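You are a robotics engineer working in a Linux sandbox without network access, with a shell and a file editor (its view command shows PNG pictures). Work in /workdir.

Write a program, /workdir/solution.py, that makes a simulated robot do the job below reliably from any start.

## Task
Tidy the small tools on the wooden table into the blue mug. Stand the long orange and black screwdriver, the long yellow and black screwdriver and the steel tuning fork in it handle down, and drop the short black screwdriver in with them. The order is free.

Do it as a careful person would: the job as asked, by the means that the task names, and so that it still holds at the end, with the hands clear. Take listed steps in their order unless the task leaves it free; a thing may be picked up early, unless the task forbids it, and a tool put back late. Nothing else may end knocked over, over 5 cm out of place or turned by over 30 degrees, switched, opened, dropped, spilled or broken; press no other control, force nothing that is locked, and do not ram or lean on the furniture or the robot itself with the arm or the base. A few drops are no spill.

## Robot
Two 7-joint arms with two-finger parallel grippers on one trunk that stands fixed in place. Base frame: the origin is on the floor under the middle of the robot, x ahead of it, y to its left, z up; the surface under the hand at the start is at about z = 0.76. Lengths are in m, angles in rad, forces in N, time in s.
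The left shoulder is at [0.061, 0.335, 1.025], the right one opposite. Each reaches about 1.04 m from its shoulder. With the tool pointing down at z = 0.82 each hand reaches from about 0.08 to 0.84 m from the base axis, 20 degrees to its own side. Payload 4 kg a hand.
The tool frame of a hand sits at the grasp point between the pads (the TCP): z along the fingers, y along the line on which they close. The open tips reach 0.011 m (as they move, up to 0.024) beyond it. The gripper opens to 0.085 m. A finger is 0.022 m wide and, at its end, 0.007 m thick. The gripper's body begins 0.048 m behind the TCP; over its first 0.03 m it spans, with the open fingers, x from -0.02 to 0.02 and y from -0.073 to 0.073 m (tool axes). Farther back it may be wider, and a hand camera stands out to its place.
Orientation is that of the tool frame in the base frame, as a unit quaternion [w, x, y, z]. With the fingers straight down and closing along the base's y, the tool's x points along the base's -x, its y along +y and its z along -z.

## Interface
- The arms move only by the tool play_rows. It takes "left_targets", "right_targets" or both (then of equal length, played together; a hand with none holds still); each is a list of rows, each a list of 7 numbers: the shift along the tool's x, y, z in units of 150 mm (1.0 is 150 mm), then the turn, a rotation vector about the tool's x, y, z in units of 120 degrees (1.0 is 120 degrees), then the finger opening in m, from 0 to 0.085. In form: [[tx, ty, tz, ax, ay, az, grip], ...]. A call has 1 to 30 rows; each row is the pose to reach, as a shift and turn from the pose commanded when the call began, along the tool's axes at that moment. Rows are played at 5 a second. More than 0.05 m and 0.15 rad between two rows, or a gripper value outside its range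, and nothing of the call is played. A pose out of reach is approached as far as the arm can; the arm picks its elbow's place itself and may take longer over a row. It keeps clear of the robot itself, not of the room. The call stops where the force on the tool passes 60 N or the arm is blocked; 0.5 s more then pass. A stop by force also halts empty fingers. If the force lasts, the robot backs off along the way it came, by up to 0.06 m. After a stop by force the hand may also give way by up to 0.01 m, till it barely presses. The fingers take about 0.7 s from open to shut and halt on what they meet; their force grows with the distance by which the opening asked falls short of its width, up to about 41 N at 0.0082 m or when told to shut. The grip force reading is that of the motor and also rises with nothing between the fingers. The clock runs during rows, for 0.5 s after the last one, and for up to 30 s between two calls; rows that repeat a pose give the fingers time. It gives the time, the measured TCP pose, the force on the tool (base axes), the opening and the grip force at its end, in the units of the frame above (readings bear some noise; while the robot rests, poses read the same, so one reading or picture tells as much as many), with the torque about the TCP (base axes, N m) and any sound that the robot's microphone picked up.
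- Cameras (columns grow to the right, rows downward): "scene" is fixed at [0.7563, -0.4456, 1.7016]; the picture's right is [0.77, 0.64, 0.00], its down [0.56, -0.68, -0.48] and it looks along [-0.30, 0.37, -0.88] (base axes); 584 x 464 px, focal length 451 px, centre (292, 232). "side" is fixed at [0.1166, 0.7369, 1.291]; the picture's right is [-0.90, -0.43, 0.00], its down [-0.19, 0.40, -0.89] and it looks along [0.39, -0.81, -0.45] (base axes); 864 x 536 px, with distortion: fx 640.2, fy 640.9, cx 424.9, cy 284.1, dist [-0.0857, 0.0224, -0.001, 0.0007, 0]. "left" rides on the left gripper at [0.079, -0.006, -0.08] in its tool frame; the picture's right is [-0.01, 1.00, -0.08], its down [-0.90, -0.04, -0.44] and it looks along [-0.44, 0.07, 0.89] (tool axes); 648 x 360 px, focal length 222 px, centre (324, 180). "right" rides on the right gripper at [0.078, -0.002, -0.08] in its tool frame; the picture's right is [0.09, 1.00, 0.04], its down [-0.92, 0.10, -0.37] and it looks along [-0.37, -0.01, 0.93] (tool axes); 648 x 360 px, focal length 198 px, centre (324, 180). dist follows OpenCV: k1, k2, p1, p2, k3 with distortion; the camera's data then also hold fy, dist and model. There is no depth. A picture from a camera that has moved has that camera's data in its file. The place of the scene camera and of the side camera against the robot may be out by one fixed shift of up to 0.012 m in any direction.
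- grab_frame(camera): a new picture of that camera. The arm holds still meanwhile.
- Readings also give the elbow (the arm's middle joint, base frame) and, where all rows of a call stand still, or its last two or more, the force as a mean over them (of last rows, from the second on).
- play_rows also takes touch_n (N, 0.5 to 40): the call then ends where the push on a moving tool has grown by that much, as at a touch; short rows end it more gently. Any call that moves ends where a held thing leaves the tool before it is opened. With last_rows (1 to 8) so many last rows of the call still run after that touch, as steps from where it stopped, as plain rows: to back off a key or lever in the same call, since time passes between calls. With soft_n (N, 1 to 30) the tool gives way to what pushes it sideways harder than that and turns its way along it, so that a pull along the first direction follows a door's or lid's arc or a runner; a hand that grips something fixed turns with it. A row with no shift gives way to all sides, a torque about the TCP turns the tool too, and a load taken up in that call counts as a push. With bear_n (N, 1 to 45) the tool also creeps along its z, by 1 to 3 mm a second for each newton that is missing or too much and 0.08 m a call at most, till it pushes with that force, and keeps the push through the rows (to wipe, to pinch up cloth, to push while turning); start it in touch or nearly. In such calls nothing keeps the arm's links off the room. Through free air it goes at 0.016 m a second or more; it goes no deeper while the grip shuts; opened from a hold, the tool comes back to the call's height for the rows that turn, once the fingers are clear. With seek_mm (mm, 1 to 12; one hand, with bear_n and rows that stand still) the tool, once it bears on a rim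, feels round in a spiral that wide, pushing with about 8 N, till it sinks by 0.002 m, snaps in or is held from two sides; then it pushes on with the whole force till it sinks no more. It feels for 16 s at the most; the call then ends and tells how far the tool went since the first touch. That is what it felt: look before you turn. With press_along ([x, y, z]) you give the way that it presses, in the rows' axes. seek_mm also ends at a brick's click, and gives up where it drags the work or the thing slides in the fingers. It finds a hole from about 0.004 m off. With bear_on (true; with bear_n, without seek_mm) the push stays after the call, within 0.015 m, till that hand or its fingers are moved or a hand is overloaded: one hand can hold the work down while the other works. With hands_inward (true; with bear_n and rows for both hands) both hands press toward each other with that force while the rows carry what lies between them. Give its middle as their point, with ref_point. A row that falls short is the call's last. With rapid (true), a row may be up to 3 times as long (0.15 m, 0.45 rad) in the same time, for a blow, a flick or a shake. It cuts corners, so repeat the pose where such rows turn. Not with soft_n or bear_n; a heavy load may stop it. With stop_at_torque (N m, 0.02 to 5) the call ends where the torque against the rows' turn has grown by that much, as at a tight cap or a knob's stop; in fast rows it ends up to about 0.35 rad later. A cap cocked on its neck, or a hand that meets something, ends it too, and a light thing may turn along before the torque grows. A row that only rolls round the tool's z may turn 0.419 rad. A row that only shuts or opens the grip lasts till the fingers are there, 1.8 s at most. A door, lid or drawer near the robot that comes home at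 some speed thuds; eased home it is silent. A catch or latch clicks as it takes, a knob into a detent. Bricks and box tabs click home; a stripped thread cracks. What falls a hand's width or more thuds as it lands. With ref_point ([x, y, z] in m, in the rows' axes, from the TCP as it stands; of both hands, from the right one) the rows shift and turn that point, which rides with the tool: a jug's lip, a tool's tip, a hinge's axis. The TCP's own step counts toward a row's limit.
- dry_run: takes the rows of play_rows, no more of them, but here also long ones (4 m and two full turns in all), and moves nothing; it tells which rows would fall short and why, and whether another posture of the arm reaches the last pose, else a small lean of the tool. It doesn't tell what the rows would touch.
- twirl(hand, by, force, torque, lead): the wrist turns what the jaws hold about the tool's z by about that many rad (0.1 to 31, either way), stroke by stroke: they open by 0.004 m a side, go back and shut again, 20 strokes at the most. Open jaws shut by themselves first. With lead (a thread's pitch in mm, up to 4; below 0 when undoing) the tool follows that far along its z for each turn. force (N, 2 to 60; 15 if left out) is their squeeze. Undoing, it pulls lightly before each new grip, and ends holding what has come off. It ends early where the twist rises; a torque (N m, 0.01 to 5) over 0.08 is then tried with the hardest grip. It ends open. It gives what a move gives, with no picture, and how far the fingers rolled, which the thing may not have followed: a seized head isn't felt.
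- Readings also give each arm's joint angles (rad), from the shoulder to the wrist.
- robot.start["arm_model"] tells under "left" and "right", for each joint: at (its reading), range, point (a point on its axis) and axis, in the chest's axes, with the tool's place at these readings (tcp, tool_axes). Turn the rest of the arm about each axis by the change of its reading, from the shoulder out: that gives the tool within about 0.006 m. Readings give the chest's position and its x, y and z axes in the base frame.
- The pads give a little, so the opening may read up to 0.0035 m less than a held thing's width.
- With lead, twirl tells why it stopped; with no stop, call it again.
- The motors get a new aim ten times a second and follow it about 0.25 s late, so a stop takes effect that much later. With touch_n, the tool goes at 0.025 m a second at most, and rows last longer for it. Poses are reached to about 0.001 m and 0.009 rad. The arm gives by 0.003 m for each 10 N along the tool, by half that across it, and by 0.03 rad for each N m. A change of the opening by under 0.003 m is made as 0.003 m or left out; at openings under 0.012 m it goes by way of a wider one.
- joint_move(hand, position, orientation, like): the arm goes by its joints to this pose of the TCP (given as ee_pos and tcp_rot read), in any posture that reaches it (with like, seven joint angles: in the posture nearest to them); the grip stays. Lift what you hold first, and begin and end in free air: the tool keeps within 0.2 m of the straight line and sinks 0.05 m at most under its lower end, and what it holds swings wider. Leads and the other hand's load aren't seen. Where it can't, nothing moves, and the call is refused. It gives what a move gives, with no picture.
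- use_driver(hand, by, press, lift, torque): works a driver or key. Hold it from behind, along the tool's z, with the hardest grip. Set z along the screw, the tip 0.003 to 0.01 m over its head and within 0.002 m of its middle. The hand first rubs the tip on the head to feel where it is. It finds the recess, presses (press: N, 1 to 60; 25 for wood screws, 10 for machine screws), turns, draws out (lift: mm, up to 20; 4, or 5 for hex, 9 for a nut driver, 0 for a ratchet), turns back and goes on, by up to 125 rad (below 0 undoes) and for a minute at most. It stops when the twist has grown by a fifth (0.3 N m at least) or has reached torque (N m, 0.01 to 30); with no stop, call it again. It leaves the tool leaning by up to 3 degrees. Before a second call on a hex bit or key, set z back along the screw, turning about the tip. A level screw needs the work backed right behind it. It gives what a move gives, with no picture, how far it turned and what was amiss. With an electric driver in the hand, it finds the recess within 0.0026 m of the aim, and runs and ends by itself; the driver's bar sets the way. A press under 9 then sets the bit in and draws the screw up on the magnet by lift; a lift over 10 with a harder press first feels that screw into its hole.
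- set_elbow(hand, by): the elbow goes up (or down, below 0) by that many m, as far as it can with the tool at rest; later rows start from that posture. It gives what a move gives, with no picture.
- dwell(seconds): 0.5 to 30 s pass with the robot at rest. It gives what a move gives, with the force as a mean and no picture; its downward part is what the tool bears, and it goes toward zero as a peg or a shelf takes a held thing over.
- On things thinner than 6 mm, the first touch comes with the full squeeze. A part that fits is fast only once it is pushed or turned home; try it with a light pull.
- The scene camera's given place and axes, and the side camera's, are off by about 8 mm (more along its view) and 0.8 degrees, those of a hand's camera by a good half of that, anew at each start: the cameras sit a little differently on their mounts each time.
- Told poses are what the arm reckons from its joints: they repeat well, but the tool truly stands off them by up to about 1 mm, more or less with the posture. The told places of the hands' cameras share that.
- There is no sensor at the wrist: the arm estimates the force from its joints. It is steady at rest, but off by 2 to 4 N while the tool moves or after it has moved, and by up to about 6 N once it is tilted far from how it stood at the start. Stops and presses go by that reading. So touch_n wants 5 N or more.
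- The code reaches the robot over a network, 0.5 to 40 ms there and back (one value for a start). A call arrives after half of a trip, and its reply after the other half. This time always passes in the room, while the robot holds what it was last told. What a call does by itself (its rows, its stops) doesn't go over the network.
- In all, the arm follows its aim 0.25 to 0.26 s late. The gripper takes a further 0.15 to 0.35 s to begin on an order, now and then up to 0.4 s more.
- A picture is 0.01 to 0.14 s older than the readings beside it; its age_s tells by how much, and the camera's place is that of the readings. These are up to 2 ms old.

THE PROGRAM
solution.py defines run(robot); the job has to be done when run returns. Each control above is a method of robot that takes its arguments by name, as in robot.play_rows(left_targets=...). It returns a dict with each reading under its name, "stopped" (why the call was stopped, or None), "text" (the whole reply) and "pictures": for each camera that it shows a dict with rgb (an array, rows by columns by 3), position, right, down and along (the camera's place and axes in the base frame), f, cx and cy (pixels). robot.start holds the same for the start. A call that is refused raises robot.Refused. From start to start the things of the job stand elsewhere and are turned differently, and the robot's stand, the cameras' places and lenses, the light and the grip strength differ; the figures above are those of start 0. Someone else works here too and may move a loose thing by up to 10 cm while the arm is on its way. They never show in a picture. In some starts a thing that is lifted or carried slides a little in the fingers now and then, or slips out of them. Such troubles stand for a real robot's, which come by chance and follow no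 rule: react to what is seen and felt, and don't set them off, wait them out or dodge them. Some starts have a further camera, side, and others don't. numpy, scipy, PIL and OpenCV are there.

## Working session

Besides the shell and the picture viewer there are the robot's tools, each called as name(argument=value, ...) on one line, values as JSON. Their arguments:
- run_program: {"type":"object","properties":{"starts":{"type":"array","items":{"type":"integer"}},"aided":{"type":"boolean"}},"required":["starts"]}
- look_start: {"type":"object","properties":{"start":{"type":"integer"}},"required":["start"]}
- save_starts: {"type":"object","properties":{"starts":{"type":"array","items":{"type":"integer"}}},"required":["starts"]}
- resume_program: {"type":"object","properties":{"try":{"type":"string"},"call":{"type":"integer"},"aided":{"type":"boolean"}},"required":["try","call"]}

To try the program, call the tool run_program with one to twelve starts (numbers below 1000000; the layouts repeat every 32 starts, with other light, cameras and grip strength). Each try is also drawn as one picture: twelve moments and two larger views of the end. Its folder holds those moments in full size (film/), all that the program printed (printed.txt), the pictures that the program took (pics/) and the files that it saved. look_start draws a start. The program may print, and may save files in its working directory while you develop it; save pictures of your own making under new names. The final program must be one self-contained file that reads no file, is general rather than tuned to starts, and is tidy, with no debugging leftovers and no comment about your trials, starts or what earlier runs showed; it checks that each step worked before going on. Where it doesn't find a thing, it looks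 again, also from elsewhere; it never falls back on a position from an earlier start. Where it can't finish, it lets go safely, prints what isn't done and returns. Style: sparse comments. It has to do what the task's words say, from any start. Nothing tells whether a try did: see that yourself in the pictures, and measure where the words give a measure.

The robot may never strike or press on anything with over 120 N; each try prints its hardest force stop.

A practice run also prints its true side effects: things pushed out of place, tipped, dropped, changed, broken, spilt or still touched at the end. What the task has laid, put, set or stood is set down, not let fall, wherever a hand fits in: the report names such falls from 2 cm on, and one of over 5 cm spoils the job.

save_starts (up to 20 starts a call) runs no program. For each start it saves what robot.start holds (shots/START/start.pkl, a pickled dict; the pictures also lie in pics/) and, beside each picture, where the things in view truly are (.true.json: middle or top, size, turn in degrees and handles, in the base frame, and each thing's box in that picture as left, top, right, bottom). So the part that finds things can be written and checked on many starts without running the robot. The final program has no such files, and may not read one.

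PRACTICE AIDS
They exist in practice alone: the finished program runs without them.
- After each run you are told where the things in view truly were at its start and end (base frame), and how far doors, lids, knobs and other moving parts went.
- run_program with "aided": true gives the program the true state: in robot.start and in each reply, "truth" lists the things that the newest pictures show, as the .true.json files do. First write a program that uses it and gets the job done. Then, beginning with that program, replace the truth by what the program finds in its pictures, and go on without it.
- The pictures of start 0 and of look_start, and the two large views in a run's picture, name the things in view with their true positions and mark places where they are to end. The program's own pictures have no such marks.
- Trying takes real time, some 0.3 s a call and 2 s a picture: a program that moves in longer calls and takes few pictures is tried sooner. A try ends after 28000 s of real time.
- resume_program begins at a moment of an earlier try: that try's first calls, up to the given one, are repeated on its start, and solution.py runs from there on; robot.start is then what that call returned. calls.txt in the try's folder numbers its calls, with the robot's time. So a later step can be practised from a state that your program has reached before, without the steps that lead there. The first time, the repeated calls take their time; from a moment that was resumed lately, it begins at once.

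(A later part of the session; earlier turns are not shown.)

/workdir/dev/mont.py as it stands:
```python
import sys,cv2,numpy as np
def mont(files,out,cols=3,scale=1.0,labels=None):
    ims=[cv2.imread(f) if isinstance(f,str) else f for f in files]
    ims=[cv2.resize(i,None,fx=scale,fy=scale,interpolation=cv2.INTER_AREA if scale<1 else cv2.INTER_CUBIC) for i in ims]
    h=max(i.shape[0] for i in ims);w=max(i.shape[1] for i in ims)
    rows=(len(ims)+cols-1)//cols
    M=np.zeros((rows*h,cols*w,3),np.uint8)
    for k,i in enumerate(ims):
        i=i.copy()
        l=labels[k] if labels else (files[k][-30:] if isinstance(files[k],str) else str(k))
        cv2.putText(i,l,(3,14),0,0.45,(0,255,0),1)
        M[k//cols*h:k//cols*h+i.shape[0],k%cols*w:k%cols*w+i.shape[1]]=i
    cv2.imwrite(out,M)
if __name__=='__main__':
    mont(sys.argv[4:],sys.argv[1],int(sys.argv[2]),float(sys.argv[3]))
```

```bash
cd /workdir && cat src/60_plan.py
```

```text
# ---------------------------------------------------------------- choosing grasps and places

Grasp = namedtuple("Grasp", "hold gap width cost")
Option = namedtuple("Option", "cost hand grasp postures costs")


def make_grasp(shape, place, tilt, roll, up):
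    """A pinch across the lying tool; the hand leans by tilt, and has its camera, toward the end that up names."""
    nearest = shape.balls[abs(shape.balls[:, 2] - place).argmin()]
    width = 2 * (abs(nearest[1]) + nearest[3])
    gap = width + (0.018 if abs(roll) < 15 else 0.008)
    R = turns(Z, rad(roll)) @ frame(-np.cos(rad(tilt)) * X - np.sin(rad(tilt)) * up * Z, up * Z)
    bite, lying = 0.007, shape.lying(0 * X, X, 0)
    hand = Pose(place * Z - R[:, 2] * (fingertip(width) - bite), R)
    corners = [(x, s * (g / 2 + 0.007), fingertip(g)) for g in (gap, width) for x in (-0.011, 0.011) for s in (1, -1)]
    back = max(0, 0.0004 - (lying @ hand)(np.array(corners))[:, 2].min()) / -(lying @ hand).z[2]
    if bite - back < (0 if shape is FORK else 0.0018):
        return None
    cost = (tilt / 35) ** 2 + (roll / 20) ** 2 + (back / 0.005) ** 2
    return Grasp(hand.shifted(-back * R[:, 2]).inverse(), gap, width, cost)


def grasps(shape, *choices):
    made = (make_grasp(shape, *choice) for choice in itertools.product(*choices))
    return sorted(filter(None, made), key=lambda grasp: grasp.cost)


def standing_grasps(shape):
    """Grasps that leave the end free that goes into the mug."""
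    if shape is FORK:
        return grasps(shape, [0.11], (0, 10), [0], [1])
    if shape is STUBBY:
        return grasps(shape, [0.017], (6, 16, 26, 36), (0, -12, 12), [-1])
    return grasps(shape, [0.126], (0, 10, 20, 28), (0, -10, 10), [1])


def upper_grasps(shape):
    """Grasps on a tool that stands in the mug."""
    place, width = (0.115 if shape is FORK else 0.16), standing_grasps(shape)[0].width
    axes = (frame(-np.cos(tilt) * X - np.sin(tilt) * Z, Z) for tilt in rad([0, 15, 30]))
    return [Grasp(Pose(place * Z - 0.016 * R[:, 2], R).inverse(), width + 0.014, width, 0) for R in axes]


def moving_grasps(shape):
    if shape is FORK:
        return grasps(shape, (0.06, 0.085, 0.11), (0, -10, 10), (0, -5, 5), (1, -1))
    places = [0.02] if shape is STUBBY else (0.045, 0.09, 0.122)
    return grasps(shape, places, range(-45, 46, 15), (0, -10, 10, -18, 18, -23, 23, -27, 27), (1, -1))


def squared(hold):
    """The same hold with the tool's x toward the hand, as the pads leave it."""
    return Pose(hold.p, frame(hold.z, -Z))


def pick_path(at):
    """The hand's way down to a pose at the table and up again."""
    near = at.shifted(0.012 * Z - 0.022 * at.z)
    return [at.shifted(0.045 * Z - 0.055 * at.z), near, at]


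def aim_camera(mount, eye, target, right):
    return Pose(eye, frame(target - eye, right)) @ mount.inverse()


class Planner:
    def __init__(self, space):
        self.space, self.body = space, space.body
        self.rest, self.resting = {}, {}
        for hand, arm in self.body.arms.items():
            inward = heading(-0.8 * SIDE[hand])
            q = arm.postures(Pose(arm.shoulder + [0.24, 0.04 * SIDE[hand], 0.13], frame(0.35 * inward - Z, -inward)))
            self.rest[hand] = q[arm.forward(q)[2][:, 3, 2] > arm.forward(q)[2][:, 3, 2].max() - 0.015]
            centres, radii = arm.balls(self.rest[hand], hand_balls(OPEN))
            self.resting[hand] = np.c_[centres.mean(0), radii + 0.01]

    def leeway(self, shape, seat):
        """The room that each tool in the mug leaves for this one to come down to the seat."""
        balls, room = shape.placed(seat), {}
        for tool, pose in self.space.standing.items():
            if tool is not shape:
                other = tool.placed(pose)[tool.balls[:, 2] > 0.06 * (tool is FORK)]
                gaps = cdist(balls[:, :2], other[:, :2]) - balls[:, 3:] - other[:, 3]
                room[tool] = gaps[balls[:, 2:3] < other[:, 2] + 0.04].min(initial=1.0)
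        return room

    def seat(self, shape, way):
        """Where a tool is let go in the mug when the hands come along way: its own side, or the next with room."""
        floor = self.space.mug + Z * MUG_FLOOR

        def placed(turn):
            if shape is FORK:
                out = turns(Z, turn + rad(5)) @ way
                return Pose(floor + 0.017 * out, frame(Z + 0.14 * out, -way))
            if shape is STUBBY:
                return Pose(floor - 0.0165 * turns(Z, turn) @ way + Z * 0.138, frame(-Z, -way))
            out = turns(Z, turn + rad(70)) @ way
            return Pose(floor + 0.0163 * out, frame(Z + 0.04 * out, -way))

        def rating(turn):
            return min([0, *self.leeway(shape, placed(turn)).values()]) - 0.0006 * abs(turn)

        reach = 60 if shape is STUBBY else 180
        return placed(max(rad(np.arange(-reach, reach + 1, 4)), key=rating))

    def leaning(self, pose, way):
        """A standing screwdriver with its top leant away from the hands, which opens a gap for the short one."""
        butt, across = pose(0.016 * Z), np.cross(Z, way)
        collar = self.space.mug + Z * MUG_HEIGHT + 0.011 * way + 0.0165 * np.sign((butt - self.space.mug) @ across) * across
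        return pose.turned(np.cross(pose.z, unit(collar - butt)), butt)

    def mug_path(self, shape, hold, seat):
        """The hand's way from beside the mug, over its rim and down to the seat."""
        at = seat @ squared(hold).inverse()
        over = at.shifted(Z * (self.space.mug[2] + MUG_HEIGHT + 0.04 - shape.placed(seat)[:, 2].min()))
        return [over.shifted(0.08 * unit(level(seat.R[:, 0]))), over, at]

    def picks(self, shape, pose, hand, grasp):
        path = pick_path(pose @ grasp.hold.inverse())
        return self.space.chains(hand, path, hand_balls(grasp.gap), self.resting[OTHER[hand]], shape)

    def puts(self, shape, seat, hand, hold, width):
        path = self.mug_path(shape, hold, seat)
        path.append(path[-1].shifted(-0.08 * path[-1].z))
        return self.space.chains(hand, path, hand_balls(width) - BRUSH / 2, self.resting[OTHER[hand]], shape)

    def options(self, shape, pose, seats):
        """For each seat, the ways to take the tool from the pose and stand it there without changing the grip."""
        found = [[] for _ in seats]
        for hand, grasp in itertools.product(HANDS, standing_grasps(shape)):
            postures, _, costs = self.picks(shape, pose, hand, grasp)
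            for options, seat in zip(found, seats if len(postures) else []):
                later, _, later_costs = self.puts(shape, seat, hand, grasp.hold, grasp.width)
                if len(later):
                    total = grasp.cost + costs + (later_costs + 0.5 * effort(postures[:, None], later)).min(1)
                    options.append(Option(total.min(), hand, grasp, postures, total))
        return [sorted(options, key=lambda option: option.cost) for options in found]

    def choose_way(self):
        """The side from which the hands can best bring all the tools to the mug."""
        ways = heading(rad(np.arange(-90, 91, 15)))
        total = np.zeros(len(ways))
        for shape, pose in self.space.lying.items():
            seats = [self.seat(shape, way) for way in ways]
            plain = [grasp for grasp in standing_grasps(shape) if abs(grasp.hold.R[1, 0]) < 0.01]
            for k, options in enumerate(self.options(shape, pose, seats)):
                moved = [4 + grasp.cost + self.puts(shape, seats[k], hand, grasp.hold, grasp.width)[2].min(initial=50)
                         for hand in HANDS for grasp in plain]
                total[k] += min(moved + [option.cost for option in options])
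        note('ways', total)  #D
        return ways[total.argmin()]

    def regrips(self, shape, goal, way):
        """Ways to take hold of a tool in the mug and bring it to the goal."""
        pose, found = self.space.standing[shape], []
        for hand, turn, grasp in itertools.product(HANDS, rad(range(-90, 91, 30)), upper_grasps(shape)):
            start, end = (Pose(at.p, frame(at.z, -turns(Z, angle) @ way)) @ grasp.hold.inverse()
                          for at, angle in ((pose, turn), (goal, turn * (shape is not FORK))))
            path = [start.shifted(-0.07 * start.z), start, end, end.shifted(-0.08 * end.z)]
            q, _, costs = self.space.chains(hand, path, hand_balls(grasp.gap) - BRUSH, self.resting[OTHER[hand]], shape)
            if len(q):
                costs = costs + 0.3 * abs(turn) + 3 * (shape is FORK) * (start.z @ pose.R[:, 1]) ** 2
                found.append(Option(costs.min(), hand, grasp, q, costs))
        return sorted(found, key=lambda option: option.cost)

    def takes(self, shape):
        """Ways to take the tool only to lay it down elsewhere."""
        found = []
        for hand in HANDS:
            tried = ((grasp, *self.picks(shape, self.space.lying[shape], hand, grasp)) for grasp in moving_grasps(shape))
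            able = (Option(g.cost + costs.min(), hand, g, q, costs) for g, q, _, costs in tried if len(q))
            found += itertools.islice(able, 16)
        return sorted(found, key=lambda option: option.cost)

    def landings(self, shape, hand, grasp, seat):
        """Free places on the table for the held tool, first those from which it can best go to the seat."""
        space, table, pose = self.space, self.space.table, self.body.pose(hand) @ grasp.hold
        places = [shape.lying(middle, way, table.z) for way in heading(rad(np.arange(0, 360, 30)))
                  for middle in plane((0.3, 0.8), (-0.3, 0.3), 0, 0.04).reshape(-1, 3)]
        points = np.array([place(shape.balls[::3, :3]) for place in places])
        room = np.minimum(space.gaps(points + 0.01 * Z, shape), table.inside(points) - 0.03).min(1)
        change = [norm(shape.middle(place) - shape.middle(pose)) + 0.05 * norm(place.z - pose.z) for place in places]
        rating = ramp(room, 0.09, 0.03) + 2 * np.array(change)
        found = []
        for k in [k for k in np.argsort(rating) if room[k] > 0.025][:200]:
            postures, _, costs = self.picks(shape, places[k], hand, grasp)
            if len(postures):
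                onward = min([option.cost for option in self.options(shape, places[k], [seat])[0]], default=50)
                total = rating[k] + (costs + 0.5 * effort(self.body.joints(hand), postures)).min() + onward
                found.append((total, places[k], postures, costs))
            if sum(entry[0] < 50 for entry in found) >= 10 or len(found) >= 40:
                break
        return [entry[1:] for entry in sorted(found, key=lambda entry: entry[0])]

    def lookouts(self, hand, mount, target, others, cost_of):
        """Postures from which the hand's camera sees the target, and their costs."""
        places = [(cost_of(way, rise, distance), target + distance * (np.cos(rise) * way + np.sin(rise) * Z))
                  for way in heading(rad(np.arange(0, 360, 15))) for rise in rad([22, 36, 50, 65])
                  for distance in (0.24, 0.3, 0.38)]
        postures, costs = [np.empty((0, 7))], [np.empty(0)]
        for cost, eye in sorted(places, key=lambda place: place[0]):
            if ball_gaps(np.linspace(eye, target + 0.1 * unit(eye - target), 8), others).min() < 0.025:
                continue
            for roll in rad([0, 90, -90]):
                right = rot(roll * unit(target - eye)) @ np.cross(target - eye, Z)
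                q, _, strain = self.space.chains(hand, [aim_camera(mount, eye, target, right)],
                                                 hand_balls(OPEN) + [0, 0, 0, 0.012], others)
                postures.append(q)
                costs.append(cost + strain + 0.2 * abs(roll))
            if sum(len(q) > 0 for q in postures) >= 10:
                break
        return np.vstack(postures), np.hstack(costs)
```

```bash
cd /workdir && cat src/65_scout.py
```

```text
# ---------------------------------------------------------------- looking

SURVEY = [((0.33, 0.22, 1.08), (0.37, 0.16), 25), ((0.42, 0.19, 1.11), (0.48, 0.32), 95),
          ((0.61, 0.2, 1.08), (0.63, 0.17), 170), ((0.53, 0.38, 1.06), (0.5, 0.08), 245),
          ((0.56, 0.2, 1.17), (0.4, 0.15), 185)]
SECOND_SURVEY = [((0.68, 0.3, 1.12), (0.7, 0.25), 170), ((0.5, 0.22, 1.12), (0.62, 0.1), 90),
                 ((0.4, 0.25, 1.14), (0.65, 0.1), 10)]
CAMERAS = (*HANDS, "scene")
SURE, LIKELY = 0.6, 0.45


def misfit(shape, mug):
    """A penalty for poses in which a tool goes through the mug or hovers in it."""
    def penalty(p, R):
        centres = p[:, None] + shape.balls[:, :3] @ R.transpose(0, 2, 1) - mug
        through = (norm(centres[..., :2], axis=2) + shape.balls[:, 3] - MUG_BORE) * (centres[..., 2] < MUG_HEIGHT)
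        foot = np.minimum(p[:, 2], p[:, 2] + shape.length * R[:, 2, 2]) - mug[2] - MUG_FLOOR
        return 20 * np.maximum(0, np.maximum(through.max(1), -foot) - 0.001) + 4 * abs(foot) * (shape is not STUBBY)
    return penalty


def apart(shape, a, b):
    return norm(shape.placed(a) - shape.placed(b), axis=1).max()


class Scout:
    """Finds the things, and keeps the space up to date."""

    def __init__(self, body):
        self.body, self.last_seen, self.confirmed = body, {}, set()
        views = [body.view(camera, body.state["pictures"][camera]) for camera in CAMERAS]
        self.mounts = {hand: body.pose(hand).inverse() @ view.told for hand, view in zip(HANDS, views)}
        for stations in SURVEY, SECOND_SURVEY:
            views += self.survey(stations)
            body.tune_cameras(views)
            table = Table(views)
            mug = find_mug(views, table)
            if mug and mug.quality > SURE:
                break
        else:
            raise Setback("the mug was not found")
        place = level(mug.pose.p) + Z * table.z
        space = self.space = Space(body, table, place, find_handle(views, place))
        for shape in TOOLS:
            found = self.find_lying(shape, views)
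            if found and found.quality > SURE:
                space.lying[shape] = found.pose
        space.clutter = Clutter(views, table, place, space.things())
        self.planner = Planner(space)

    def survey(self, stations):
        body, views = self.body, []
        for eye, target, yaw in stations:
            paths = {}
            for hand, side in SIDE.items():
                pose = aim_camera(self.mounts[hand], np.multiply(eye, [1, side, 1]),
                                  np.array([target[0], side * target[1], 0.76]), heading(rad(90 + side * yaw)))
                paths[hand] = body.pose(hand).steps_to(pose, 0.04, 0.13)
            rows = max(map(len, paths.values()))
            if body.play({hand: (path + path[-1:] * rows)[:rows + 1] for hand, path in paths.items()}):
                break
            views += self.look(*(HANDS if views else CAMERAS))
        return views

    def look(self, *cameras):
        return [self.body.view(camera) for camera in cameras or CAMERAS]

    def rest(self, hand):
        body, postures = self.body, self.planner.rest[hand]
        if effort(body.joints(hand), postures).min() > 0.1:
            self.space.travel(hand, postures, body.arms[hand].strain(postures))
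        if body.width(hand) < 0.07 and hand not in self.space.held:
            body.grip(hand, OPEN)

    def watch(self, hand, target, cost_of, others=None):
        """Brings a free hand's camera to bear on the target; tells whether it could."""
        if hand in self.space.held:
            return False
        others = self.body.balls(OTHER[hand]) if others is None else others
        try:
            self.space.travel(hand, *self.planner.lookouts(hand, self.mounts[hand], target, others, cost_of))
        except Setback:
            note('NO LOOKOUT', hand, target); dump('lookout', self)  #D
            return False
        if self.body.width(hand) < 0.07:
            self.body.grip(hand, OPEN)
        return True

    def search(self, shape, near, find):
        """Looks from where the hands are, then round the place near, then all over the table."""
        table = self.space.table
        spots = plane((0.45, 0.8), (-0.36, 0.4), table.z, 0.24).reshape(-1, 3)
        targets = [level(near) + Z * table.z] * 3 + sorted(spots, key=lambda spot: norm(spot - near))
        views = self.look()
        for turn in range(len(targets) + 3):
            found = find(views[-6:])
            likely = found is not None and found.quality > SURE - 0.03
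            if found: check('search', self, shape, found, views[-6:], found.pose)  #D
            if likely and found.seen > 0.5:
                return found.pose, views[-6:]
            if not targets:
                break
            target = shape.middle(found.pose) if likely else targets.pop(0)
            for hand in HANDS[::1 if target[1] > 0 else -1]:
                if OTHER[hand] not in self.space.held:
                    self.rest(OTHER[hand])
                if self.watch(hand, target, lambda way, rise, distance:
                              20 * abs(distance - 0.3) - 3 * rise - 0.7 * way @ heading(np.pi + 2.2 * turn)):
                    views += self.look(hand, "scene")
                    break
        raise Setback(f"the {shape.name} was not found")

    def find_lying(self, shape, views, hint=None):
        return find_tool(shape, views, self.space.table, self.space.mug, self.space.things(shape), hint)

    def fit_standing(self, shape, views, guess, width):
        spread = width * np.array([0.002, 0.002, 0.006 if shape is STUBBY else 0.002, 0.03, 0.03, 0.15 * (shape is FORK)])
        return fit(shape, views, guess, spread, 0.02 if shape is STUBBY else 0.1, self.space.screen(shape),
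                   misfit(shape, self.space.mug), 250)

    def find_standing(self, shape, views):
        middle, sign = self.space.mug + Z * MUG_HEIGHT / 2, -1 if shape is STUBBY else 1
        guesses = [Pose(middle + Z * 0.01 * (shape is STUBBY) - 0.045 * axis, frame(axis, way))
                   for way in heading(rad(np.arange(0, 360, 45))) for axis in [sign * unit(Z + 0.35 * way)]]
        return best_of(self.fit_standing(shape, views, guess, 3.5) for guess in guesses)

    def seek(self, shape):
        """Finds a tool again, on the table or in the mug."""
        space = self.space
        near = self.last_seen.get(shape, space.mug - 0.15 * X)

        def find(views):
            inside = self.find_standing(shape, views) if norm(level(near - space.mug)) < 0.12 else None
            return best_of([self.find_lying(shape, views, near), inside])

        pose, views = self.search(shape, near, find)
        (space.standing if abs(pose.z[2]) > 0.5 else space.lying)[shape] = pose
        self.confirmed.add(shape)
        space.clutter.carve(views, space.things())

    def read_lying(self, shape, views, earlier=()):
        """Checks that the tool still lies where it did, and gives its pose."""
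        space, guess = self.space, self.space.lying[shape]
        found = fit_lying(shape, views, guess, space.screen(shape))
        check('lying', self, shape, found, views, guess)  #D
        least, most = (0.38, 0.008) if earlier else (0.5, 0.02)
        if found.quality < least or apart(shape, found.pose, guess) > most:
            self.last_seen[shape] = shape.middle(space.lying.pop(shape))
            raise Setback(f"the {shape.name} is not where it was")
        if earlier:
            found = fit_lying(shape, [*earlier, *views], guess, space.screen(shape))
        space.lying[shape] = found.pose
        return found.pose

    def read_hold(self, hand, views):
        """Measures how the tool sits in the fingers."""
        (shape, hold), at = self.space.held[hand], self.body.pose(hand)
        pinch = at(0.017 * Z)

        def fitted(guess, width):
            spread = width * np.array([0.002, 0.0005, 0.005, 0.005, 0.07, 0])
            return fit(shape, views, guess, spread, guess.inverse()(pinch)[2], self.space.screen(shape), None, 250)

        found = fitted(at @ hold, 1)
        if found.quality < SURE:
            swung = best_of(fitted((at @ hold).turned(at.R[:, 1] * angle, pinch), 2) for angle in rad(range(-45, 46, 15)))
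            found = swung if evidence(swung) > max(evidence(found), 0.1) + 0.1 else found
        check('held', self, shape, found, views, at @ hold)  #D
        if found.quality > LIKELY:
            self.space.held[hand] = shape, at.inverse() @ found.pose

    def read_mug(self, views):
        """Checks that the mug still stands where it did."""
        space = self.space
        found = fit_mug(views, space.mug, space.screen(MUG))
        check('mug', self, MUG, found, views, STILL.shifted(space.mug))  #D
        if found.seen > 0.1 and (found.quality < LIKELY or norm(found.pose.p - space.mug) > 0.008):
            pose, views = self.search(MUG, space.mug, lambda views: find_mug(views, space.table))
            shift = level(pose.p - space.mug)
            space.mug = space.mug + shift
            space.standing = {shape: pose.shifted(shift) for shape, pose in space.standing.items()}
            if norm(shift) > 0.008:
                space.handle = find_handle(views, space.mug)
            raise Setback("the mug is not where it was")
        space.mug = space.mug + level(found.pose.p - space.mug) * ramp(found.seen, 0.1, 0.8)

    def read_contents(self, views):
        """Measures how each tool stands in the mug; one that is missing there has to be sought."""
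        space = self.space
        for shape, pose in reversed(list(space.standing.items())):
            found = self.fit_standing(shape, views, pose, 1)
            if found.quality < SURE:
                wider = self.fit_standing(shape, views, pose, 3.5)
                if wider.quality < 0.5:
                    wider = best_of([wider, self.find_standing(shape, views)])
                found = wider if evidence(wider) > max(evidence(found), 0.07) + 0.08 else found
            check('standing', self, shape, found, views, pose)  #D
            if evidence(found) > 0.08:
                space.standing[shape] = found.pose
                self.confirmed.add(shape)
            elif shape not in self.confirmed or evidence(found) < -0.05:
                self.last_seen[shape] = space.standing.pop(shape).p
                raise Setback(f"the {shape.name} is not where it was put")
```

```bash
cd /workdir && cat src/70_job.py; cat dev/hooks.py dev/build.py
```

```text
# ---------------------------------------------------------------- the job

ORDER = (FORK, *LONG, STUBBY)
STEPS = 24


class Job:
    def __init__(self, body, troubles):
        self.body, self.troubles, self.scout = body, troubles, Scout(body)
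        self.space, self.planner = self.scout.space, self.scout.planner
        self.way, self.grasps, self.reasons = self.planner.choose_way(), {}, {}
        self.steps, self.setbacks, self.straightened = Counter(), Counter(), Counter()
        dump('survey', self)  #D

    def holds(self, hand):
        return abs(self.body.width(hand) - self.grasps[hand].width) < 0.002 + 0.08 * self.grasps[hand].width

    def check_hold(self, hand):
        if not self.holds(hand):
            shape, hold = self.space.held.pop(hand)
            self.scout.last_seen[shape] = shape.middle(self.body.pose(hand) @ hold)
            raise Setback(f"the {shape.name} slipped out of the fingers")

    def pick(self, shape, option):
        body, space, scout, hand, grasp = self.body, self.space, self.scout, option.hand, option.grasp
        note('PICK', shape.name, hand, round(option.cost, 2), grasp.hold.inverse().z)  #D
        scout.rest(OTHER[hand])
        space.travel(hand, option.postures, option.costs)
        body.grip(hand, OPEN)
        views = scout.look(hand, "scene")
        above, near, _ = pick_path(scout.read_lying(shape, views) @ grasp.hold.inverse())
        body.gap[hand], self.grasps[hand] = grasp.gap, grasp
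        try:
            body.move(hand, above, near)
            pose = scout.read_lying(shape, scout.look(hand), views)
            above, near, at = pick_path(pose @ grasp.hold.inverse())
            body.move(hand, near)
            if body.feel(hand, at.shifted(-0.004 * Z * (shape is FORK))):
                note('touch', body.pose(hand).p - at.p, body.state[hand + '_contact_force'])  #D
                body.move(hand, body.pose(hand).shifted(Z * (0.001 + fingertip(grasp.width) - fingertip(grasp.gap))))
            scout.read_lying(shape, scout.look(hand), views)
            if norm(body.pose(hand).p - at.p) > 0.004:
                raise Setback(f"the fingers did not get round the {shape.name}")
            body.grip(hand, 0)
            note('width', body.width(hand), body.pose(hand).p - at.p)  #D
            if not self.holds(hand):
                body.grip(hand, max(grasp.gap, body.width(hand) + 0.008))
                scout.last_seen[shape] = shape.middle(space.lying.pop(shape))
                raise Setback(f"the fingers missed the {shape.name}")
            hold = body.pose(hand).inverse() @ space.lying.pop(shape)
            space.held[hand] = shape, Pose(hold.p * [1, 0, 1], frame(hold.z * [1, 0, 1], -Z))
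        finally:
            body.move(hand, near, step=0.012)
            inward = space.table.inward(shape.middle(above @ grasp.hold), 0.17) * (hand in space.held)
            inside = [pose.shifted(inward) for pose in (near, above) if inward.any()]
            body.move(hand, *[pose for pose in inside if space.can_slide(hand, pose)] or [above], step=0.012)

    def lay_down(self, hand):
        body, space = self.body, self.space
        shape, hold = space.held[hand]
        seat = self.planner.seat(shape, self.way)
        self.scout.rest(OTHER[hand])
        for hold in hold, self.grasps[hand].hold:
            grasp = self.grasps[hand]._replace(hold=squared(hold))
            for place, postures, costs in self.planner.landings(shape, hand, grasp, seat)[:1]:
                note('LAY', shape.name, shape.middle(place))  #D
                space.travel(hand, postures, costs)
                self.check_hold(hand)
                above, near, at = pick_path(place @ grasp.hold.inverse())
                body.move(hand, near)
                body.feel(hand, at, 8)
                body.grip(hand, grasp.gap)
                del space.held[hand]
                space.lying[shape] = place
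                body.move(hand, near, above, step=0.012)
                return
        raise Setback(f"there is no room to lay the {shape.name} down")

    def mug_path(self, hand):
        shape, hold = self.space.held[hand]
        return self.planner.mug_path(shape, hold, self.planner.seat(shape, self.way))

    def watch_mug(self, worker, path):
        at = self.body.pose(worker)
        balls = np.vstack([self.body.balls(worker)[:-4], *(np.c_[at(b[:, :3]), b[:, 3]] for b in self.space.load(worker))])
        self.scout.watch(OTHER[worker], self.space.mug + 0.14 * Z - 0.035 * self.way,
                         lambda way, rise, distance: 3 * (way @ self.way) ** 2 + 3 * (rise - 0.6) ** 2 + 8 * distance,
                         np.vstack([self.body.balls(worker)] + [balls + [*(pose.p - at.p), 0] for pose in path]))

    def measure(self, hand, contents):
        """Looks at the held tool and the mug; gives the hand's poses over the rim and at the seat."""
        self.check_hold(hand)
        views = self.scout.look()
        self.scout.read_hold(hand, views)
        self.scout.read_mug(views)
        if contents:
            self.scout.read_contents(views)
        _, over, at = self.mug_path(hand)
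        if norm(rotvec(self.body.pose(hand).R.T @ over.R)) > rad(12):
            raise Setback("the tool has turned in the fingers")
        return over, at

    def lower(self, hand, at, enough):
        """Feels the held tool down to its seat, stepping aside where it catches; gives how far short it stays."""
        body, across = self.body, np.cross(Z, self.way)
        for count, aside in enumerate([0 * Z, -self.way, self.way, across, -across, -2 * self.way]):
            goal = at.shifted(0.002 * aside)
            if count:
                body.move(hand, goal.shifted(Z * (body.pose(hand).p[2] - at.p[2] + 0.003)))
            body.feel(hand, goal.shifted(-0.002 * Z), 8 if count else 5)
            note('down', body.pose(hand).p - at.p, body.state[hand + '_contact_force'], body.width(hand))  #D
            self.check_hold(hand)
            short = body.pose(hand).p[2] - at.p[2]
            if short < enough:
                break
        return short

    def put(self, hand, postures, costs):
        body, space = self.body, self.space
        shape = space.held[hand][0]
        note('PUT', shape.name); dump('put', self)  #D
        self.scout.rest(OTHER[hand])
        space.travel(hand, postures, costs)
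        self.watch_mug(hand, self.mug_path(hand))
        for contents in True, False:
            over, at = self.measure(hand, contents)
            if self.in_the_way(shape) or not space.can_slide(hand, over):
                raise Setback(f"there is no room for the {shape.name}")
            body.move(hand, over)
        if self.lower(hand, at, 0.005) > (0.016 if shape is STUBBY else 0.035):
            body.move(hand, over, step=0.008)
            raise Setback(f"the {shape.name} does not go into the mug")
        if shape in LONG and any(tool in space.standing for tool in LONG) and STUBBY not in space.standing:
            hold = space.held[hand][1]
            self.ease(hand, self.planner.leaning(body.pose(hand) @ hold, self.way))
        self.let_go(hand)

    def ease(self, hand, pose):
        """Takes the held tool to another pose on the mug's floor."""
        self.body.feel(hand, (pose @ self.space.held[hand][1].inverse()).shifted(0.001 * Z), 8)

    def let_go(self, hand):
        """Leaves the held tool in the mug, and looks at how it stands."""
        body, space = self.body, self.space
        report(self)  #D
        for more in 0.006, 0.012:
            body.grip(hand, self.grasps[hand].width + more)
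        shape, hold = space.held.pop(hand)
        self.scout.confirmed.discard(shape)
        space.standing[shape] = (body.pose(hand) @ hold).shifted(-0.03 * Z * (shape is STUBBY))
        back = body.pose(hand).shifted(-0.08 * body.pose(hand).z)
        body.move(hand, back, step=0.008)
        body.gap[hand] = OPEN
        body.move(hand, back.shifted(0.03 * Z), step=0.008)
        views = self.scout.look()
        report(self)  #D
        self.scout.read_mug(views)
        self.scout.read_contents(views)

    def in_the_way(self, shape):
        """The tool in the mug, if any, that has to be straightened for this one to go down."""
        if shape in self.space.standing:
            room = self.planner.leeway(shape, self.space.standing[shape])
            tight = [tool for tool in LONG if tool in room]
        else:
            room = self.planner.leeway(shape, self.planner.seat(shape, self.way))
            tight = [tool for tool in room if tool is not STUBBY and room[tool] < (-0.009 if shape is STUBBY else -0.006)]
        tight = [tool for tool in tight if self.straightened[tool] < 2]
        if room: note('  leeway', shape.name, [round(1000 * r) for r in room.values()])  #D
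        return min(tight, key=lambda tool: (self.straightened[tool], room[tool]), default=None)

    def straighten(self, shape):
        body, space, scout, planner = self.body, self.space, self.scout, self.planner

        def goal():
            paired = shape in LONG and all(tool in space.standing for tool in LONG)
            return planner.leaning(space.standing[shape], self.way) if paired else planner.seat(shape, self.way)

        self.straightened[shape] += 1
        note('STRAIGHTEN', shape.name); dump('straighten', self)  #D
        _, hand, grasp, postures, costs = self.choose(shape, planner.regrips(shape, goal(), self.way))
        scout.rest(OTHER[hand])
        space.travel(hand, postures, costs)
        back = body.pose(hand)
        self.watch_mug(hand, [back.shifted(0.08 * back.z)])
        views = scout.look()
        scout.read_mug(views)
        scout.read_contents(views)
        pose = Pose(space.standing[shape].p, frame(space.standing[shape].z, -back.z))
        at = pose @ grasp.hold.inverse()
        body.gap[hand], self.grasps[hand] = grasp.gap, grasp
        body.move(hand, at.shifted(-0.05 * at.z), step=0.005)
        if not body.feel(hand, at):
            body.grip(hand, 0)
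        note('width', body.width(hand), body.pose(hand).p - at.p)  #D
        end = goal() if shape is FORK else Pose(goal().p, frame(goal().z, -back.z))
        space.held[hand] = shape, body.pose(hand).inverse() @ pose
        if self.holds(hand):
            self.ease(hand, end)
        self.let_go(hand)

    def choose(self, shape, options):
        """The best option, or after several setbacks another one."""
        if not options:
            raise Setback(f"no hand can get at the {shape.name}")
        return options[max(0, self.setbacks[shape] - 2) % len(options)]

    def advance(self, shape):
        """Takes the next step toward having the tool in the mug."""
        space, planner = self.space, self.planner
        seat, blocker = planner.seat(shape, self.way), self.in_the_way(shape)
        if space.held:
            (hand, (_, hold)), = space.held.items()
            self.check_hold(hand)
            postures, _, costs = planner.puts(shape, seat, hand, hold, self.body.width(hand))
            if len(postures) and not blocker and self.steps[shape] % 8:
                self.put(hand, postures, costs)
            else:
                self.lay_down(hand)
        elif blocker:
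            self.straighten(blocker)
        elif shape in space.lying:
            options = planner.options(shape, space.lying[shape], [seat])[0]
            self.pick(shape, self.choose(shape, options or planner.takes(shape)))
        elif shape not in space.standing:
            self.scout.seek(shape)

    def done(self, shape):
        pose = self.space.standing.get(shape)
        return pose is not None and pose.p[2] - self.space.mug[2] < (0.121 if shape is STUBBY else 0.045)

    def work(self):
        while True:
            held = [shape for shape, _ in self.space.held.values()]
            todo = [shape for shape in held or ORDER if not self.done(shape) and self.steps[shape] < STEPS]
            if not todo:
                return
            self.steps[todo[0]] += 1
            try:
                self.advance(todo[0])
            except self.troubles as why:
                note('SETBACK', why); dump('setback', self)  #D
                self.setbacks[todo[0]] += 1
                self.reasons[todo[0]] = why

    def withdraw(self):
        """Sets down what is still held, and takes the hands away."""
        body, space = self.body, self.space
        for hand in list(space.held):
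            with suppress(*self.troubles):
                body.feel(hand, body.pose(hand).shifted(Z * (space.table.z - body.pose(hand).p[2])))
                body.grip(hand, self.grasps[hand].gap)
                del space.held[hand]
                body.move(hand, pick_path(body.pose(hand))[0], step=0.008)
        for hand in HANDS * 2:
            with suppress(*self.troubles):
                self.scout.rest(hand)


def run(robot):
    troubles = Setback, robot.Refused
    try:
        job = Job(Body(robot), troubles)
    except troubles as why:
        print(f"Not done: no tool is in the mug ({why}).")
        return
    job.work()
    job.withdraw()
    for shape in itertools.filterfalse(job.done, ORDER):
        print(f"Not done: the {shape.name} is not down in the mug ({job.reasons.get(shape, 'it sits too high')}).")

import pickle, time, io, traceback
np.set_printoptions(precision=4, suppress=True, linewidth=250, legacy='1.25')
TN = {'orange screwdriver': 'cross screwdriver', 'yellow screwdriver': 'flat screwdriver', 'short screwdriver': 'stubby screwdriver', 'tuning fork': 'tuning fork', 'mug': 'mug'}
DEV = dict(truth={}, t=0, calls=0, n=0, log=None)
class Spy:
    def __init__(s, r):
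        s.r, s.start, s.Refused = r, r.start, r.Refused; s.see(r.start)
    def see(s, o):
        t = o.get('truth') or []
        for x in (t['things'] if isinstance(t, dict) else t): DEV['truth'][x['name']] = x
        DEV['t'] = o.get('t', DEV['t'])
        for c, p in (o.get('pictures') or {}).items(): DEV.setdefault('ids', {})[id(p['rgb'])] = f"{DEV['calls']:03d}_{c}"
    def __getattr__(s, name):
        def call(**kw):
            DEV['calls'] += 1
            try: o = getattr(s.r, name)(**kw)
            except s.Refused as e:
                note('REFUSED', name, str(e)[:150]); raise
            s.see(o)
            if o.get('stopped') and 'as much as was asked' not in o['stopped']: note('STOPPED', name, o['stopped'][:70], [(o[h + '_width'], o[h + '_finger_force'], o[h + '_ee_pos']) for h in HANDS])
            for l in o.get('text', '').split('\n'):
                if 'sound' in l.lower() or 'heard' in l.lower(): note('SOUND', l[:150])
            return o
        return call
def note(*a):
    if DEV['log'] is None: print(*a)
    else: print(f"[{DEV['calls']} {DEV['t']:.0f}s]", *a, file=DEV['log'], flush=True)
def true_mug():
    t = DEV['truth']['mug']; c = np.array(t['centre']) - 0.0178 * heading(rad(t['yaw'])); c[2] = t['foot_top_z'][0]; return c
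def check(tag, job, shape, found, views, guess):
    out = [tag, shape.name[:6], 'q %.2f seen %.2f' % (found.quality, found.seen), 'd', (guess.inverse()(found.pose.p) * 1000).round().astype(int), np.degrees(rotvec(guess.R.T @ found.pose.R)).round().astype(int)]
    t = DEV['truth'].get(TN[shape.name])
    if t:
        if shape is MUG: out += ['ERR', ((found.pose.p - true_mug()) * 1000).round(1)]
        elif shape is FORK: out += ['ERR', ((shape.middle(found.pose) - t['centre']) * 1000).round(1)]
        elif 'handles' in t: out += ['H', (found.pose.inverse()(np.array(t['handles'][0])) * 1000).round().astype(int)]
    if tag == 'standing': out += ['AT', ((found.pose(np.outer([.016, .09], Z)) - job.space.mug) @ frame(Z, DEV['job'].way) * 1000).round().astype(int).tolist()]
    DEV['n'] += 1; note(f"#{DEV['n']}", *out)
    if DEV['log']:
        with open('checks.pkl', 'ab') as f:
            pickle.dump(dict(n=DEV['n'], tag=tag, shape=shape.name, guess=tuple(guess), found=(tuple(found.pose), found.quality, found.seen), mug=job.space.mug, truth=dict(DEV['truth']),
                views=[v.ident for v in views], standing={s.name: tuple(p) for s, p in job.space.standing.items()}, hands={h: tuple(job.body.pose(h)) for h in HANDS}), f)
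def report(job):
    T = DEV['truth']
    if 'mug' not in T: return
    m, R = true_mug(), frame(Z, job.way); out = ['  TRUE mug', ((m - DEV.setdefault('m0', m)) * 1000).round(), T['mug']['tilt']]
    f = lambda p: ((np.array(p) - m) @ R * 1000).round().astype(int)
    for k, t in T.items():
        if k in TN.values() and k != 'mug' and norm(level(t['centre'] - m)) < 0.07:
            out += ['|', k[:4], *([f(t['handles'][0])] if 'handles' in t else []), f(t['centre']), t['tilt']]
    note(*out)
def dump(tag, job):
    job = DEV['job'] = job if hasattr(job, 'way') else DEV['job']
    s = job.space
    d = dict(tag=tag, state={k: v for k, v in job.body.state.items() if k != 'pictures'}, start={k: v for k, v in job.body.robot.start.items() if k != 'pictures'}, offsets={k: tuple(v) for k, v in job.body.offsets.items()}, woods=job.body.woods,
             mounts={k: tuple(v) for k, v in job.scout.mounts.items()}, table=s.table.__dict__, mug=s.mug, handle=s.handle, way=job.way, gap=dict(job.body.gap), calls=DEV['calls'],
             lying={k.name: tuple(v) for k, v in s.lying.items()}, standing={k.name: tuple(v) for k, v in s.standing.items()}, held={h: (k.name, tuple(v)) for h, (k, v) in s.held.items()},
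             solid=np.packbits(s.clutter.room == 0, axis=2), corner=s.clutter.cells[0, 0, 0], truth=dict(DEV['truth']))
    if DEV['log']:
        with open('states.pkl', 'ab') as f: pickle.dump(d, f)
    if tag == 'survey': note('survey: table', round(s.table.z, 4), 'way', np.degrees(bearing(job.way)).round(), 'mug', s.mug)
_init = View.__init__
def _spy_init(self, camera, picture, balls, offset):
    _init(self, camera, picture, balls, offset); self.ident = DEV.get('ids', {}).get(id(picture['rgb']))
    if DEV['log']:
        with open('views.pkl', 'ab') as f: pickle.dump((self.ident, camera, {k: v for k, v in picture.items() if k != 'rgb'}, cv2.imencode('.png', picture['rgb'])[1], balls), f)
View.__init__ = _spy_init
_run = run
def run(robot):
    DEV['log'] = open('log.txt', 'w')
    try: _run(Spy(robot))
    except Exception: note(traceback.format_exc()); print(traceback.format_exc()[-100:])
    if 'job' in DEV: dump('end', DEV['job'])
    note('end')
import glob,sys
src='\n\n'.join(open(f).read() for f in sorted(glob.glob('/workdir/src/*.py')))
if sys.argv[1:]==['final']: src=''.join(l for l in src.splitlines(True) if not l.rstrip().endswith('#D'))
else: src+=open('/workdir/dev/hooks.py').read()+''.join(open(f).read() for f in sys.argv[1:])
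compile(src,'solution.py','exec'); open('/workdir/solution.py','w').write(src); print(len(src.splitlines()),'lines')
```

```bash
cd /workdir && cat dev/load.py dev/t_survey.py dev/show.py dev/sub.py dev/lg.sh; for s in 12 17; do echo == $s; cat runs/023_start$s/printed.txt; cat runs/023_start$s/log.txt | cut -c1-200; done; free -m
```

```text
import glob,pickle,sys,time
def source(upto='99'):
    return '\n\n'.join(open(f).read() for f in sorted(glob.glob('/workdir/src/*.py')) if f.split('/')[-1][:2]<=upto)
for _f in sorted(glob.glob('/workdir/src/*.py')): exec(compile(open(_f).read(),_f,'exec'),globals())
np.set_printoptions(precision=3,suppress=True,linewidth=200)
sys.path.insert(0,'/workdir/dev')
from mont import mont
def chest_of(st): return Pose(np.array(st['chest position']),rot(rotvec(np.array(st['chest axes']).T)))
RUNS=(1,2,3,5,6,7,9,12,13,14,16,19)
def qmat(q): return Rotation.from_quat(np.roll(q,-1)).as_matrix()
def survey_views(n):
    import os
    d=f'/workdir/runs/016_start{n}'
    st=pickle.load(open(d+'/start.pkl','rb')); S=pickle.load(open(d+'/shots.pkl','rb'))
    arms={h:Arm(st['arm_model'][h],chest_of(st)) for h in HANDS}; q={h:np.array([st[h+'_joint angles']]) for h in HANDS}
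    s=None
    def balls():
        b=[arms[h].balls(q[h],hand_balls(.085)) for h in HANDS]
        if s:
            for x,h in zip(b,HANDS): x[0][0][:-ARM_BALLS]=Pose(*s['pose'][h])(hand_balls(.085)[:,:3])
        return np.vstack([np.c_[x[0][0],x[1]] for x in b]),STILL
    V=[View(c,p,*balls()) for c,p in st['pictures'].items() if c!='side']
    for s in S:
        for h in HANDS:
            for P in arms[h].pose(q[h][0]).steps_to(Pose(*s['pose'][h]),.03,.1): q[h]=arms[h].follow(q[h],P)[0]
        if s['cam']!='side': V.append(View(s['cam'],s['pic'],*balls()))
    f=f'/tmp/cal{n}.pkl'
    if not os.path.exists(f): pickle.dump({k:tuple(v) for k,v in calibrate(V).items()},open(f,'wb'))
    cal=pickle.load(open(f,'rb'))
    for v in V: v.correct(Pose(*cal[v.camera]))
    wood={c:np.median(np.vstack([v.wood_samples() for v in V if v.camera==c]),0) for c in cal}
    for v in V: v.sort_colours(wood[v.camera])
    return V,S[-1]['truth'],st
TN=dict(orange='cross screwdriver',yellow='flat screwdriver',short='stubby screwdriver',fork='tuning fork')
def true_line(T,k):
    t=T[TN[k]]; a=heading(rad(t['yaw'])); return np.array(t['centre'])-a*t['size'][0]/2,a
def true_mug(T):
    t=T['mug']; c=np.array(t['centre'])-0.019*heading(rad(t['yaw'])); c[2]=t['foot_top_z'][0]; return c

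PAL=np.array([[60,90,60],[255,0,255],[110,110,110],[0,100,255],[0,255,255],[255,60,0]],np.float32)
def showk(k): return np.clip(k@PAL,0,255).astype(np.uint8)

def draw(v,items,centre,half=60,zoom=3):
    c=v.project(centre[None])[0]; o=c-half
    im=cv2.warpAffine((255*(v.rgb[...,::-1]/255.)**.65).astype(np.uint8),np.array([[zoom,0,-o[0]*zoom],[0,zoom,-o[1]*zoom]],float),(int(2*half*zoom),)*2,flags=cv2.INTER_CUBIC)
    for sh,P,col in items:
        pts=P(sh.outline(P.inverse()(v.pose.p))[0])
        for u in (v.project(pts)-o)*zoom:
            if abs(u).max()<5000: cv2.circle(im,(int(round(u[0])),int(round(u[1]))),1,col,-1)
    return im
np.set_printoptions(legacy='1.25')

def note(*a): print(*a)
def check(*a): pass
def report(*a): pass
def dump(*a): pass
def unpickle_all(p):
    out=[]
    try:
        with open(p,'rb') as f:
            while True: out.append(pickle.load(f))
    except (EOFError,FileNotFoundError): return out
SH={s.name:s for s in (*TOOLS,MUG)}
TRUE={'orange screwdriver': 'cross screwdriver', 'yellow screwdriver': 'flat screwdriver', 'short screwdriver': 'stubby screwdriver', 'tuning fork': 'tuning fork', 'mug': 'mug'}
class Run:
    def __init__(s,name):
        s.d='/workdir/runs/'+name
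        s.raw={v[0]:v for v in unpickle_all(s.d+'/views.pkl')}; s.states=unpickle_all(s.d+'/states.pkl'); s.checks={c['n']:c for c in unpickle_all(s.d+'/checks.pkl')}
    def view(s,ident):
        _,cam,meta,png,balls=s.raw[ident]; st=s.states[0]
        v=View(cam,dict(meta,rgb=cv2.imdecode(png,1)),balls,Pose(*st['offsets'][cam])); v.sort_colours(st['woods'][cam]); v.ident=ident; return v
    def survey(s): return [s.view(i) for i in s.raw if int(i.split('_')[0])<=s.states[0]['calls']]
    def views(s,n): return [s.view(i) for i in s.checks[n]['views']]
    def job(s,k=0):
        st=s.states[k]
        class R: start=st['start']
        j=Job.__new__(Job); b=j.body=Body(R); sc=j.scout=Scout.__new__(Scout); sc.body=b; sc.last_seen={}; sc.confirmed=set(TOOLS); j.steps,j.setbacks,j.straightened=Counter(),Counter(),Counter(); b.state=st['state']; b.offsets={k:Pose(*v) for k,v in st['offsets'].items()}; b.woods=st['woods']; b.gap=st['gap']
        sc.mounts={k:Pose(*v) for k,v in st['mounts'].items()}
        t=Table.__new__(Table); t.__dict__.update(st['table']); sp=j.space=Space(b,t,st['mug'],st['handle'])
        sp.lying={SH[k]:Pose(*v) for k,v in st['lying'].items()}; sp.standing={SH[k]:Pose(*v) for k,v in st['standing'].items()}; sp.held={h:(SH[k],Pose(*v)) for h,(k,v) in st['held'].items()}
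        c=sp.clutter=Clutter.__new__(Clutter); c.room=ndimage.distance_transform_edt(~np.unpackbits(st['solid'],axis=2)[...,:45].astype(bool),.01); c.cells=st['corner'][None,None,None]
        sc.space=sp; sc.planner=j.planner=Planner(sp); j.way=st['way']; return j
    def show(s,ns,half=None,zoom=None,cols=6,out='/tmp/m.png'):
        ims=[]
        for n in ns:
            c=s.checks[n]; sh=SH[c['shape']]; P=Pose(*c['found'][0])
            for v in s.views(n):
                h=half or max(20,.62*max(sh.length,.13)*v.f[0]/norm(v.pose.p-sh.middle(P)))
                im=cv2.resize(draw(v,[(sh,P,(0,255,0))],sh.middle(P),h,130/h),(260,260))
                cv2.putText(im,f"#{n} {v.ident} {c['found'][1]:.2f}",(2,12),0,.45,(0,255,255)); ims.append(im)
        grid(ims,cols,out)
def grid(ims,cols,out='/tmp/m.png'):
    cols=min(cols,len(ims)); H=max(i.shape[0] for i in ims); W=max(i.shape[1] for i in ims); o=np.zeros((H*-(-len(ims)//cols),W*cols,3),np.uint8)
    for k,i in enumerate(ims): o[k//cols*H:,k%cols*W:][:i.shape[0],:i.shape[1]]=i
    cv2.imwrite(out,o)
exec(open('/workdir/dev/load.py').read())
def note(*a):
    global C; C=a[-1]
def sets():
    for a in sys.argv[1:]:
        if a.isdigit(): V,T,_=survey_views(int(a)); yield a,V,T
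        else: r=Run(a); yield a,r.survey(),r.states[0]['truth']
for name,V,T in sets():
    table=Table(V); m=find_mug(V,table); mug=level(m.pose.p)+Z*table.z; others=handle_balls(mug,find_handle(V,mug)); out=[name,'mug %.2f'%m.quality]
    for s in TOOLS:
        f=find_tool(s,V,table,mug,others); others=np.vstack([others,s.placed(f.pose)])
        k=[c[0]>=f.quality-.03 for c in C].index(True); false=[c for c in C if c[0]<f.quality-.06]
        out+=['| %s e%.0f q%.2f s%.2f r%d f%.2f/%.2f'%(s.name[:2],1000*norm(level(s.middle(f.pose)-T[TRUE[s.name]]['centre'])),f.quality,C[k][2],k,max([c[0] for c in false],default=0),max([c[2] for c in false],default=0))]
    print(*out,flush=True)
exec(open('/workdir/dev/load.py').read())
Run(sys.argv[1]).show([int(a) for a in sys.argv[2:]])
def sub(p,*pairs):
    p='/workdir/'+p; s=open(p).read()
    for a,b in pairs:
        if isinstance(a,tuple): a=s[s.index(a[0]):s.index(a[1],s.index(a[0]))] if a[1] else s[s.index(a[0]):]
        assert s.count(a)>=1,(p,a); s=s.replace(a,b)
    open(p,'w').write(s)
#!/bin/bash
# lg.sh run [pattern]
grep -v '^ ' /workdir/runs/$1/log.txt | grep -E "${2:-PICK|PUT|LAY|SETBACK|STOPPED|REFUSED|NO LOOK|down|Traceback|Error|SOUND|PRESS}" | cut -c1-${3:-170}
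== 12
[16 14s]   candidates orange screwdriver [(0.66, 2.7, 0.28, True)]
[16 14s]   candidates yellow screwdriver [(0.75, 1.7, 0.13, True)]
[16 14s]   candidates short screwdriver [(0.91, 3.2, 0.52, True), (0.27, 0.5, 0.28, True), (0.27, 0.4, 0.27, True), (0.27, 0.5, 0.27, True), (0.28, 3.3, 0.27, True), (0.27, 0.4, 0.26, True)]
== 17
[16 14s]   candidates orange screwdriver [(0.77, 2.8, 0.24, True), (0.32, 3.0, 0.13, True)]
[16 14s]   candidates yellow screwdriver [(0.84, 3.0, 0.16, True)]
[16 14s]   candidates short screwdriver [(0.89, 2.1, 0.52, True), (0.29, 0.7, 0.31, True), (0.29, 0.7, 0.31, True), (0.43, 0.7, 0.29, True), (0.27, 0.7, 0.29, True), (0.28, 0.7, 0.29, True)]
               total        used        free      shared  buff/cache   available
Mem:            3984         312        3723          13         145        3672
Swap:              0           0           0
```

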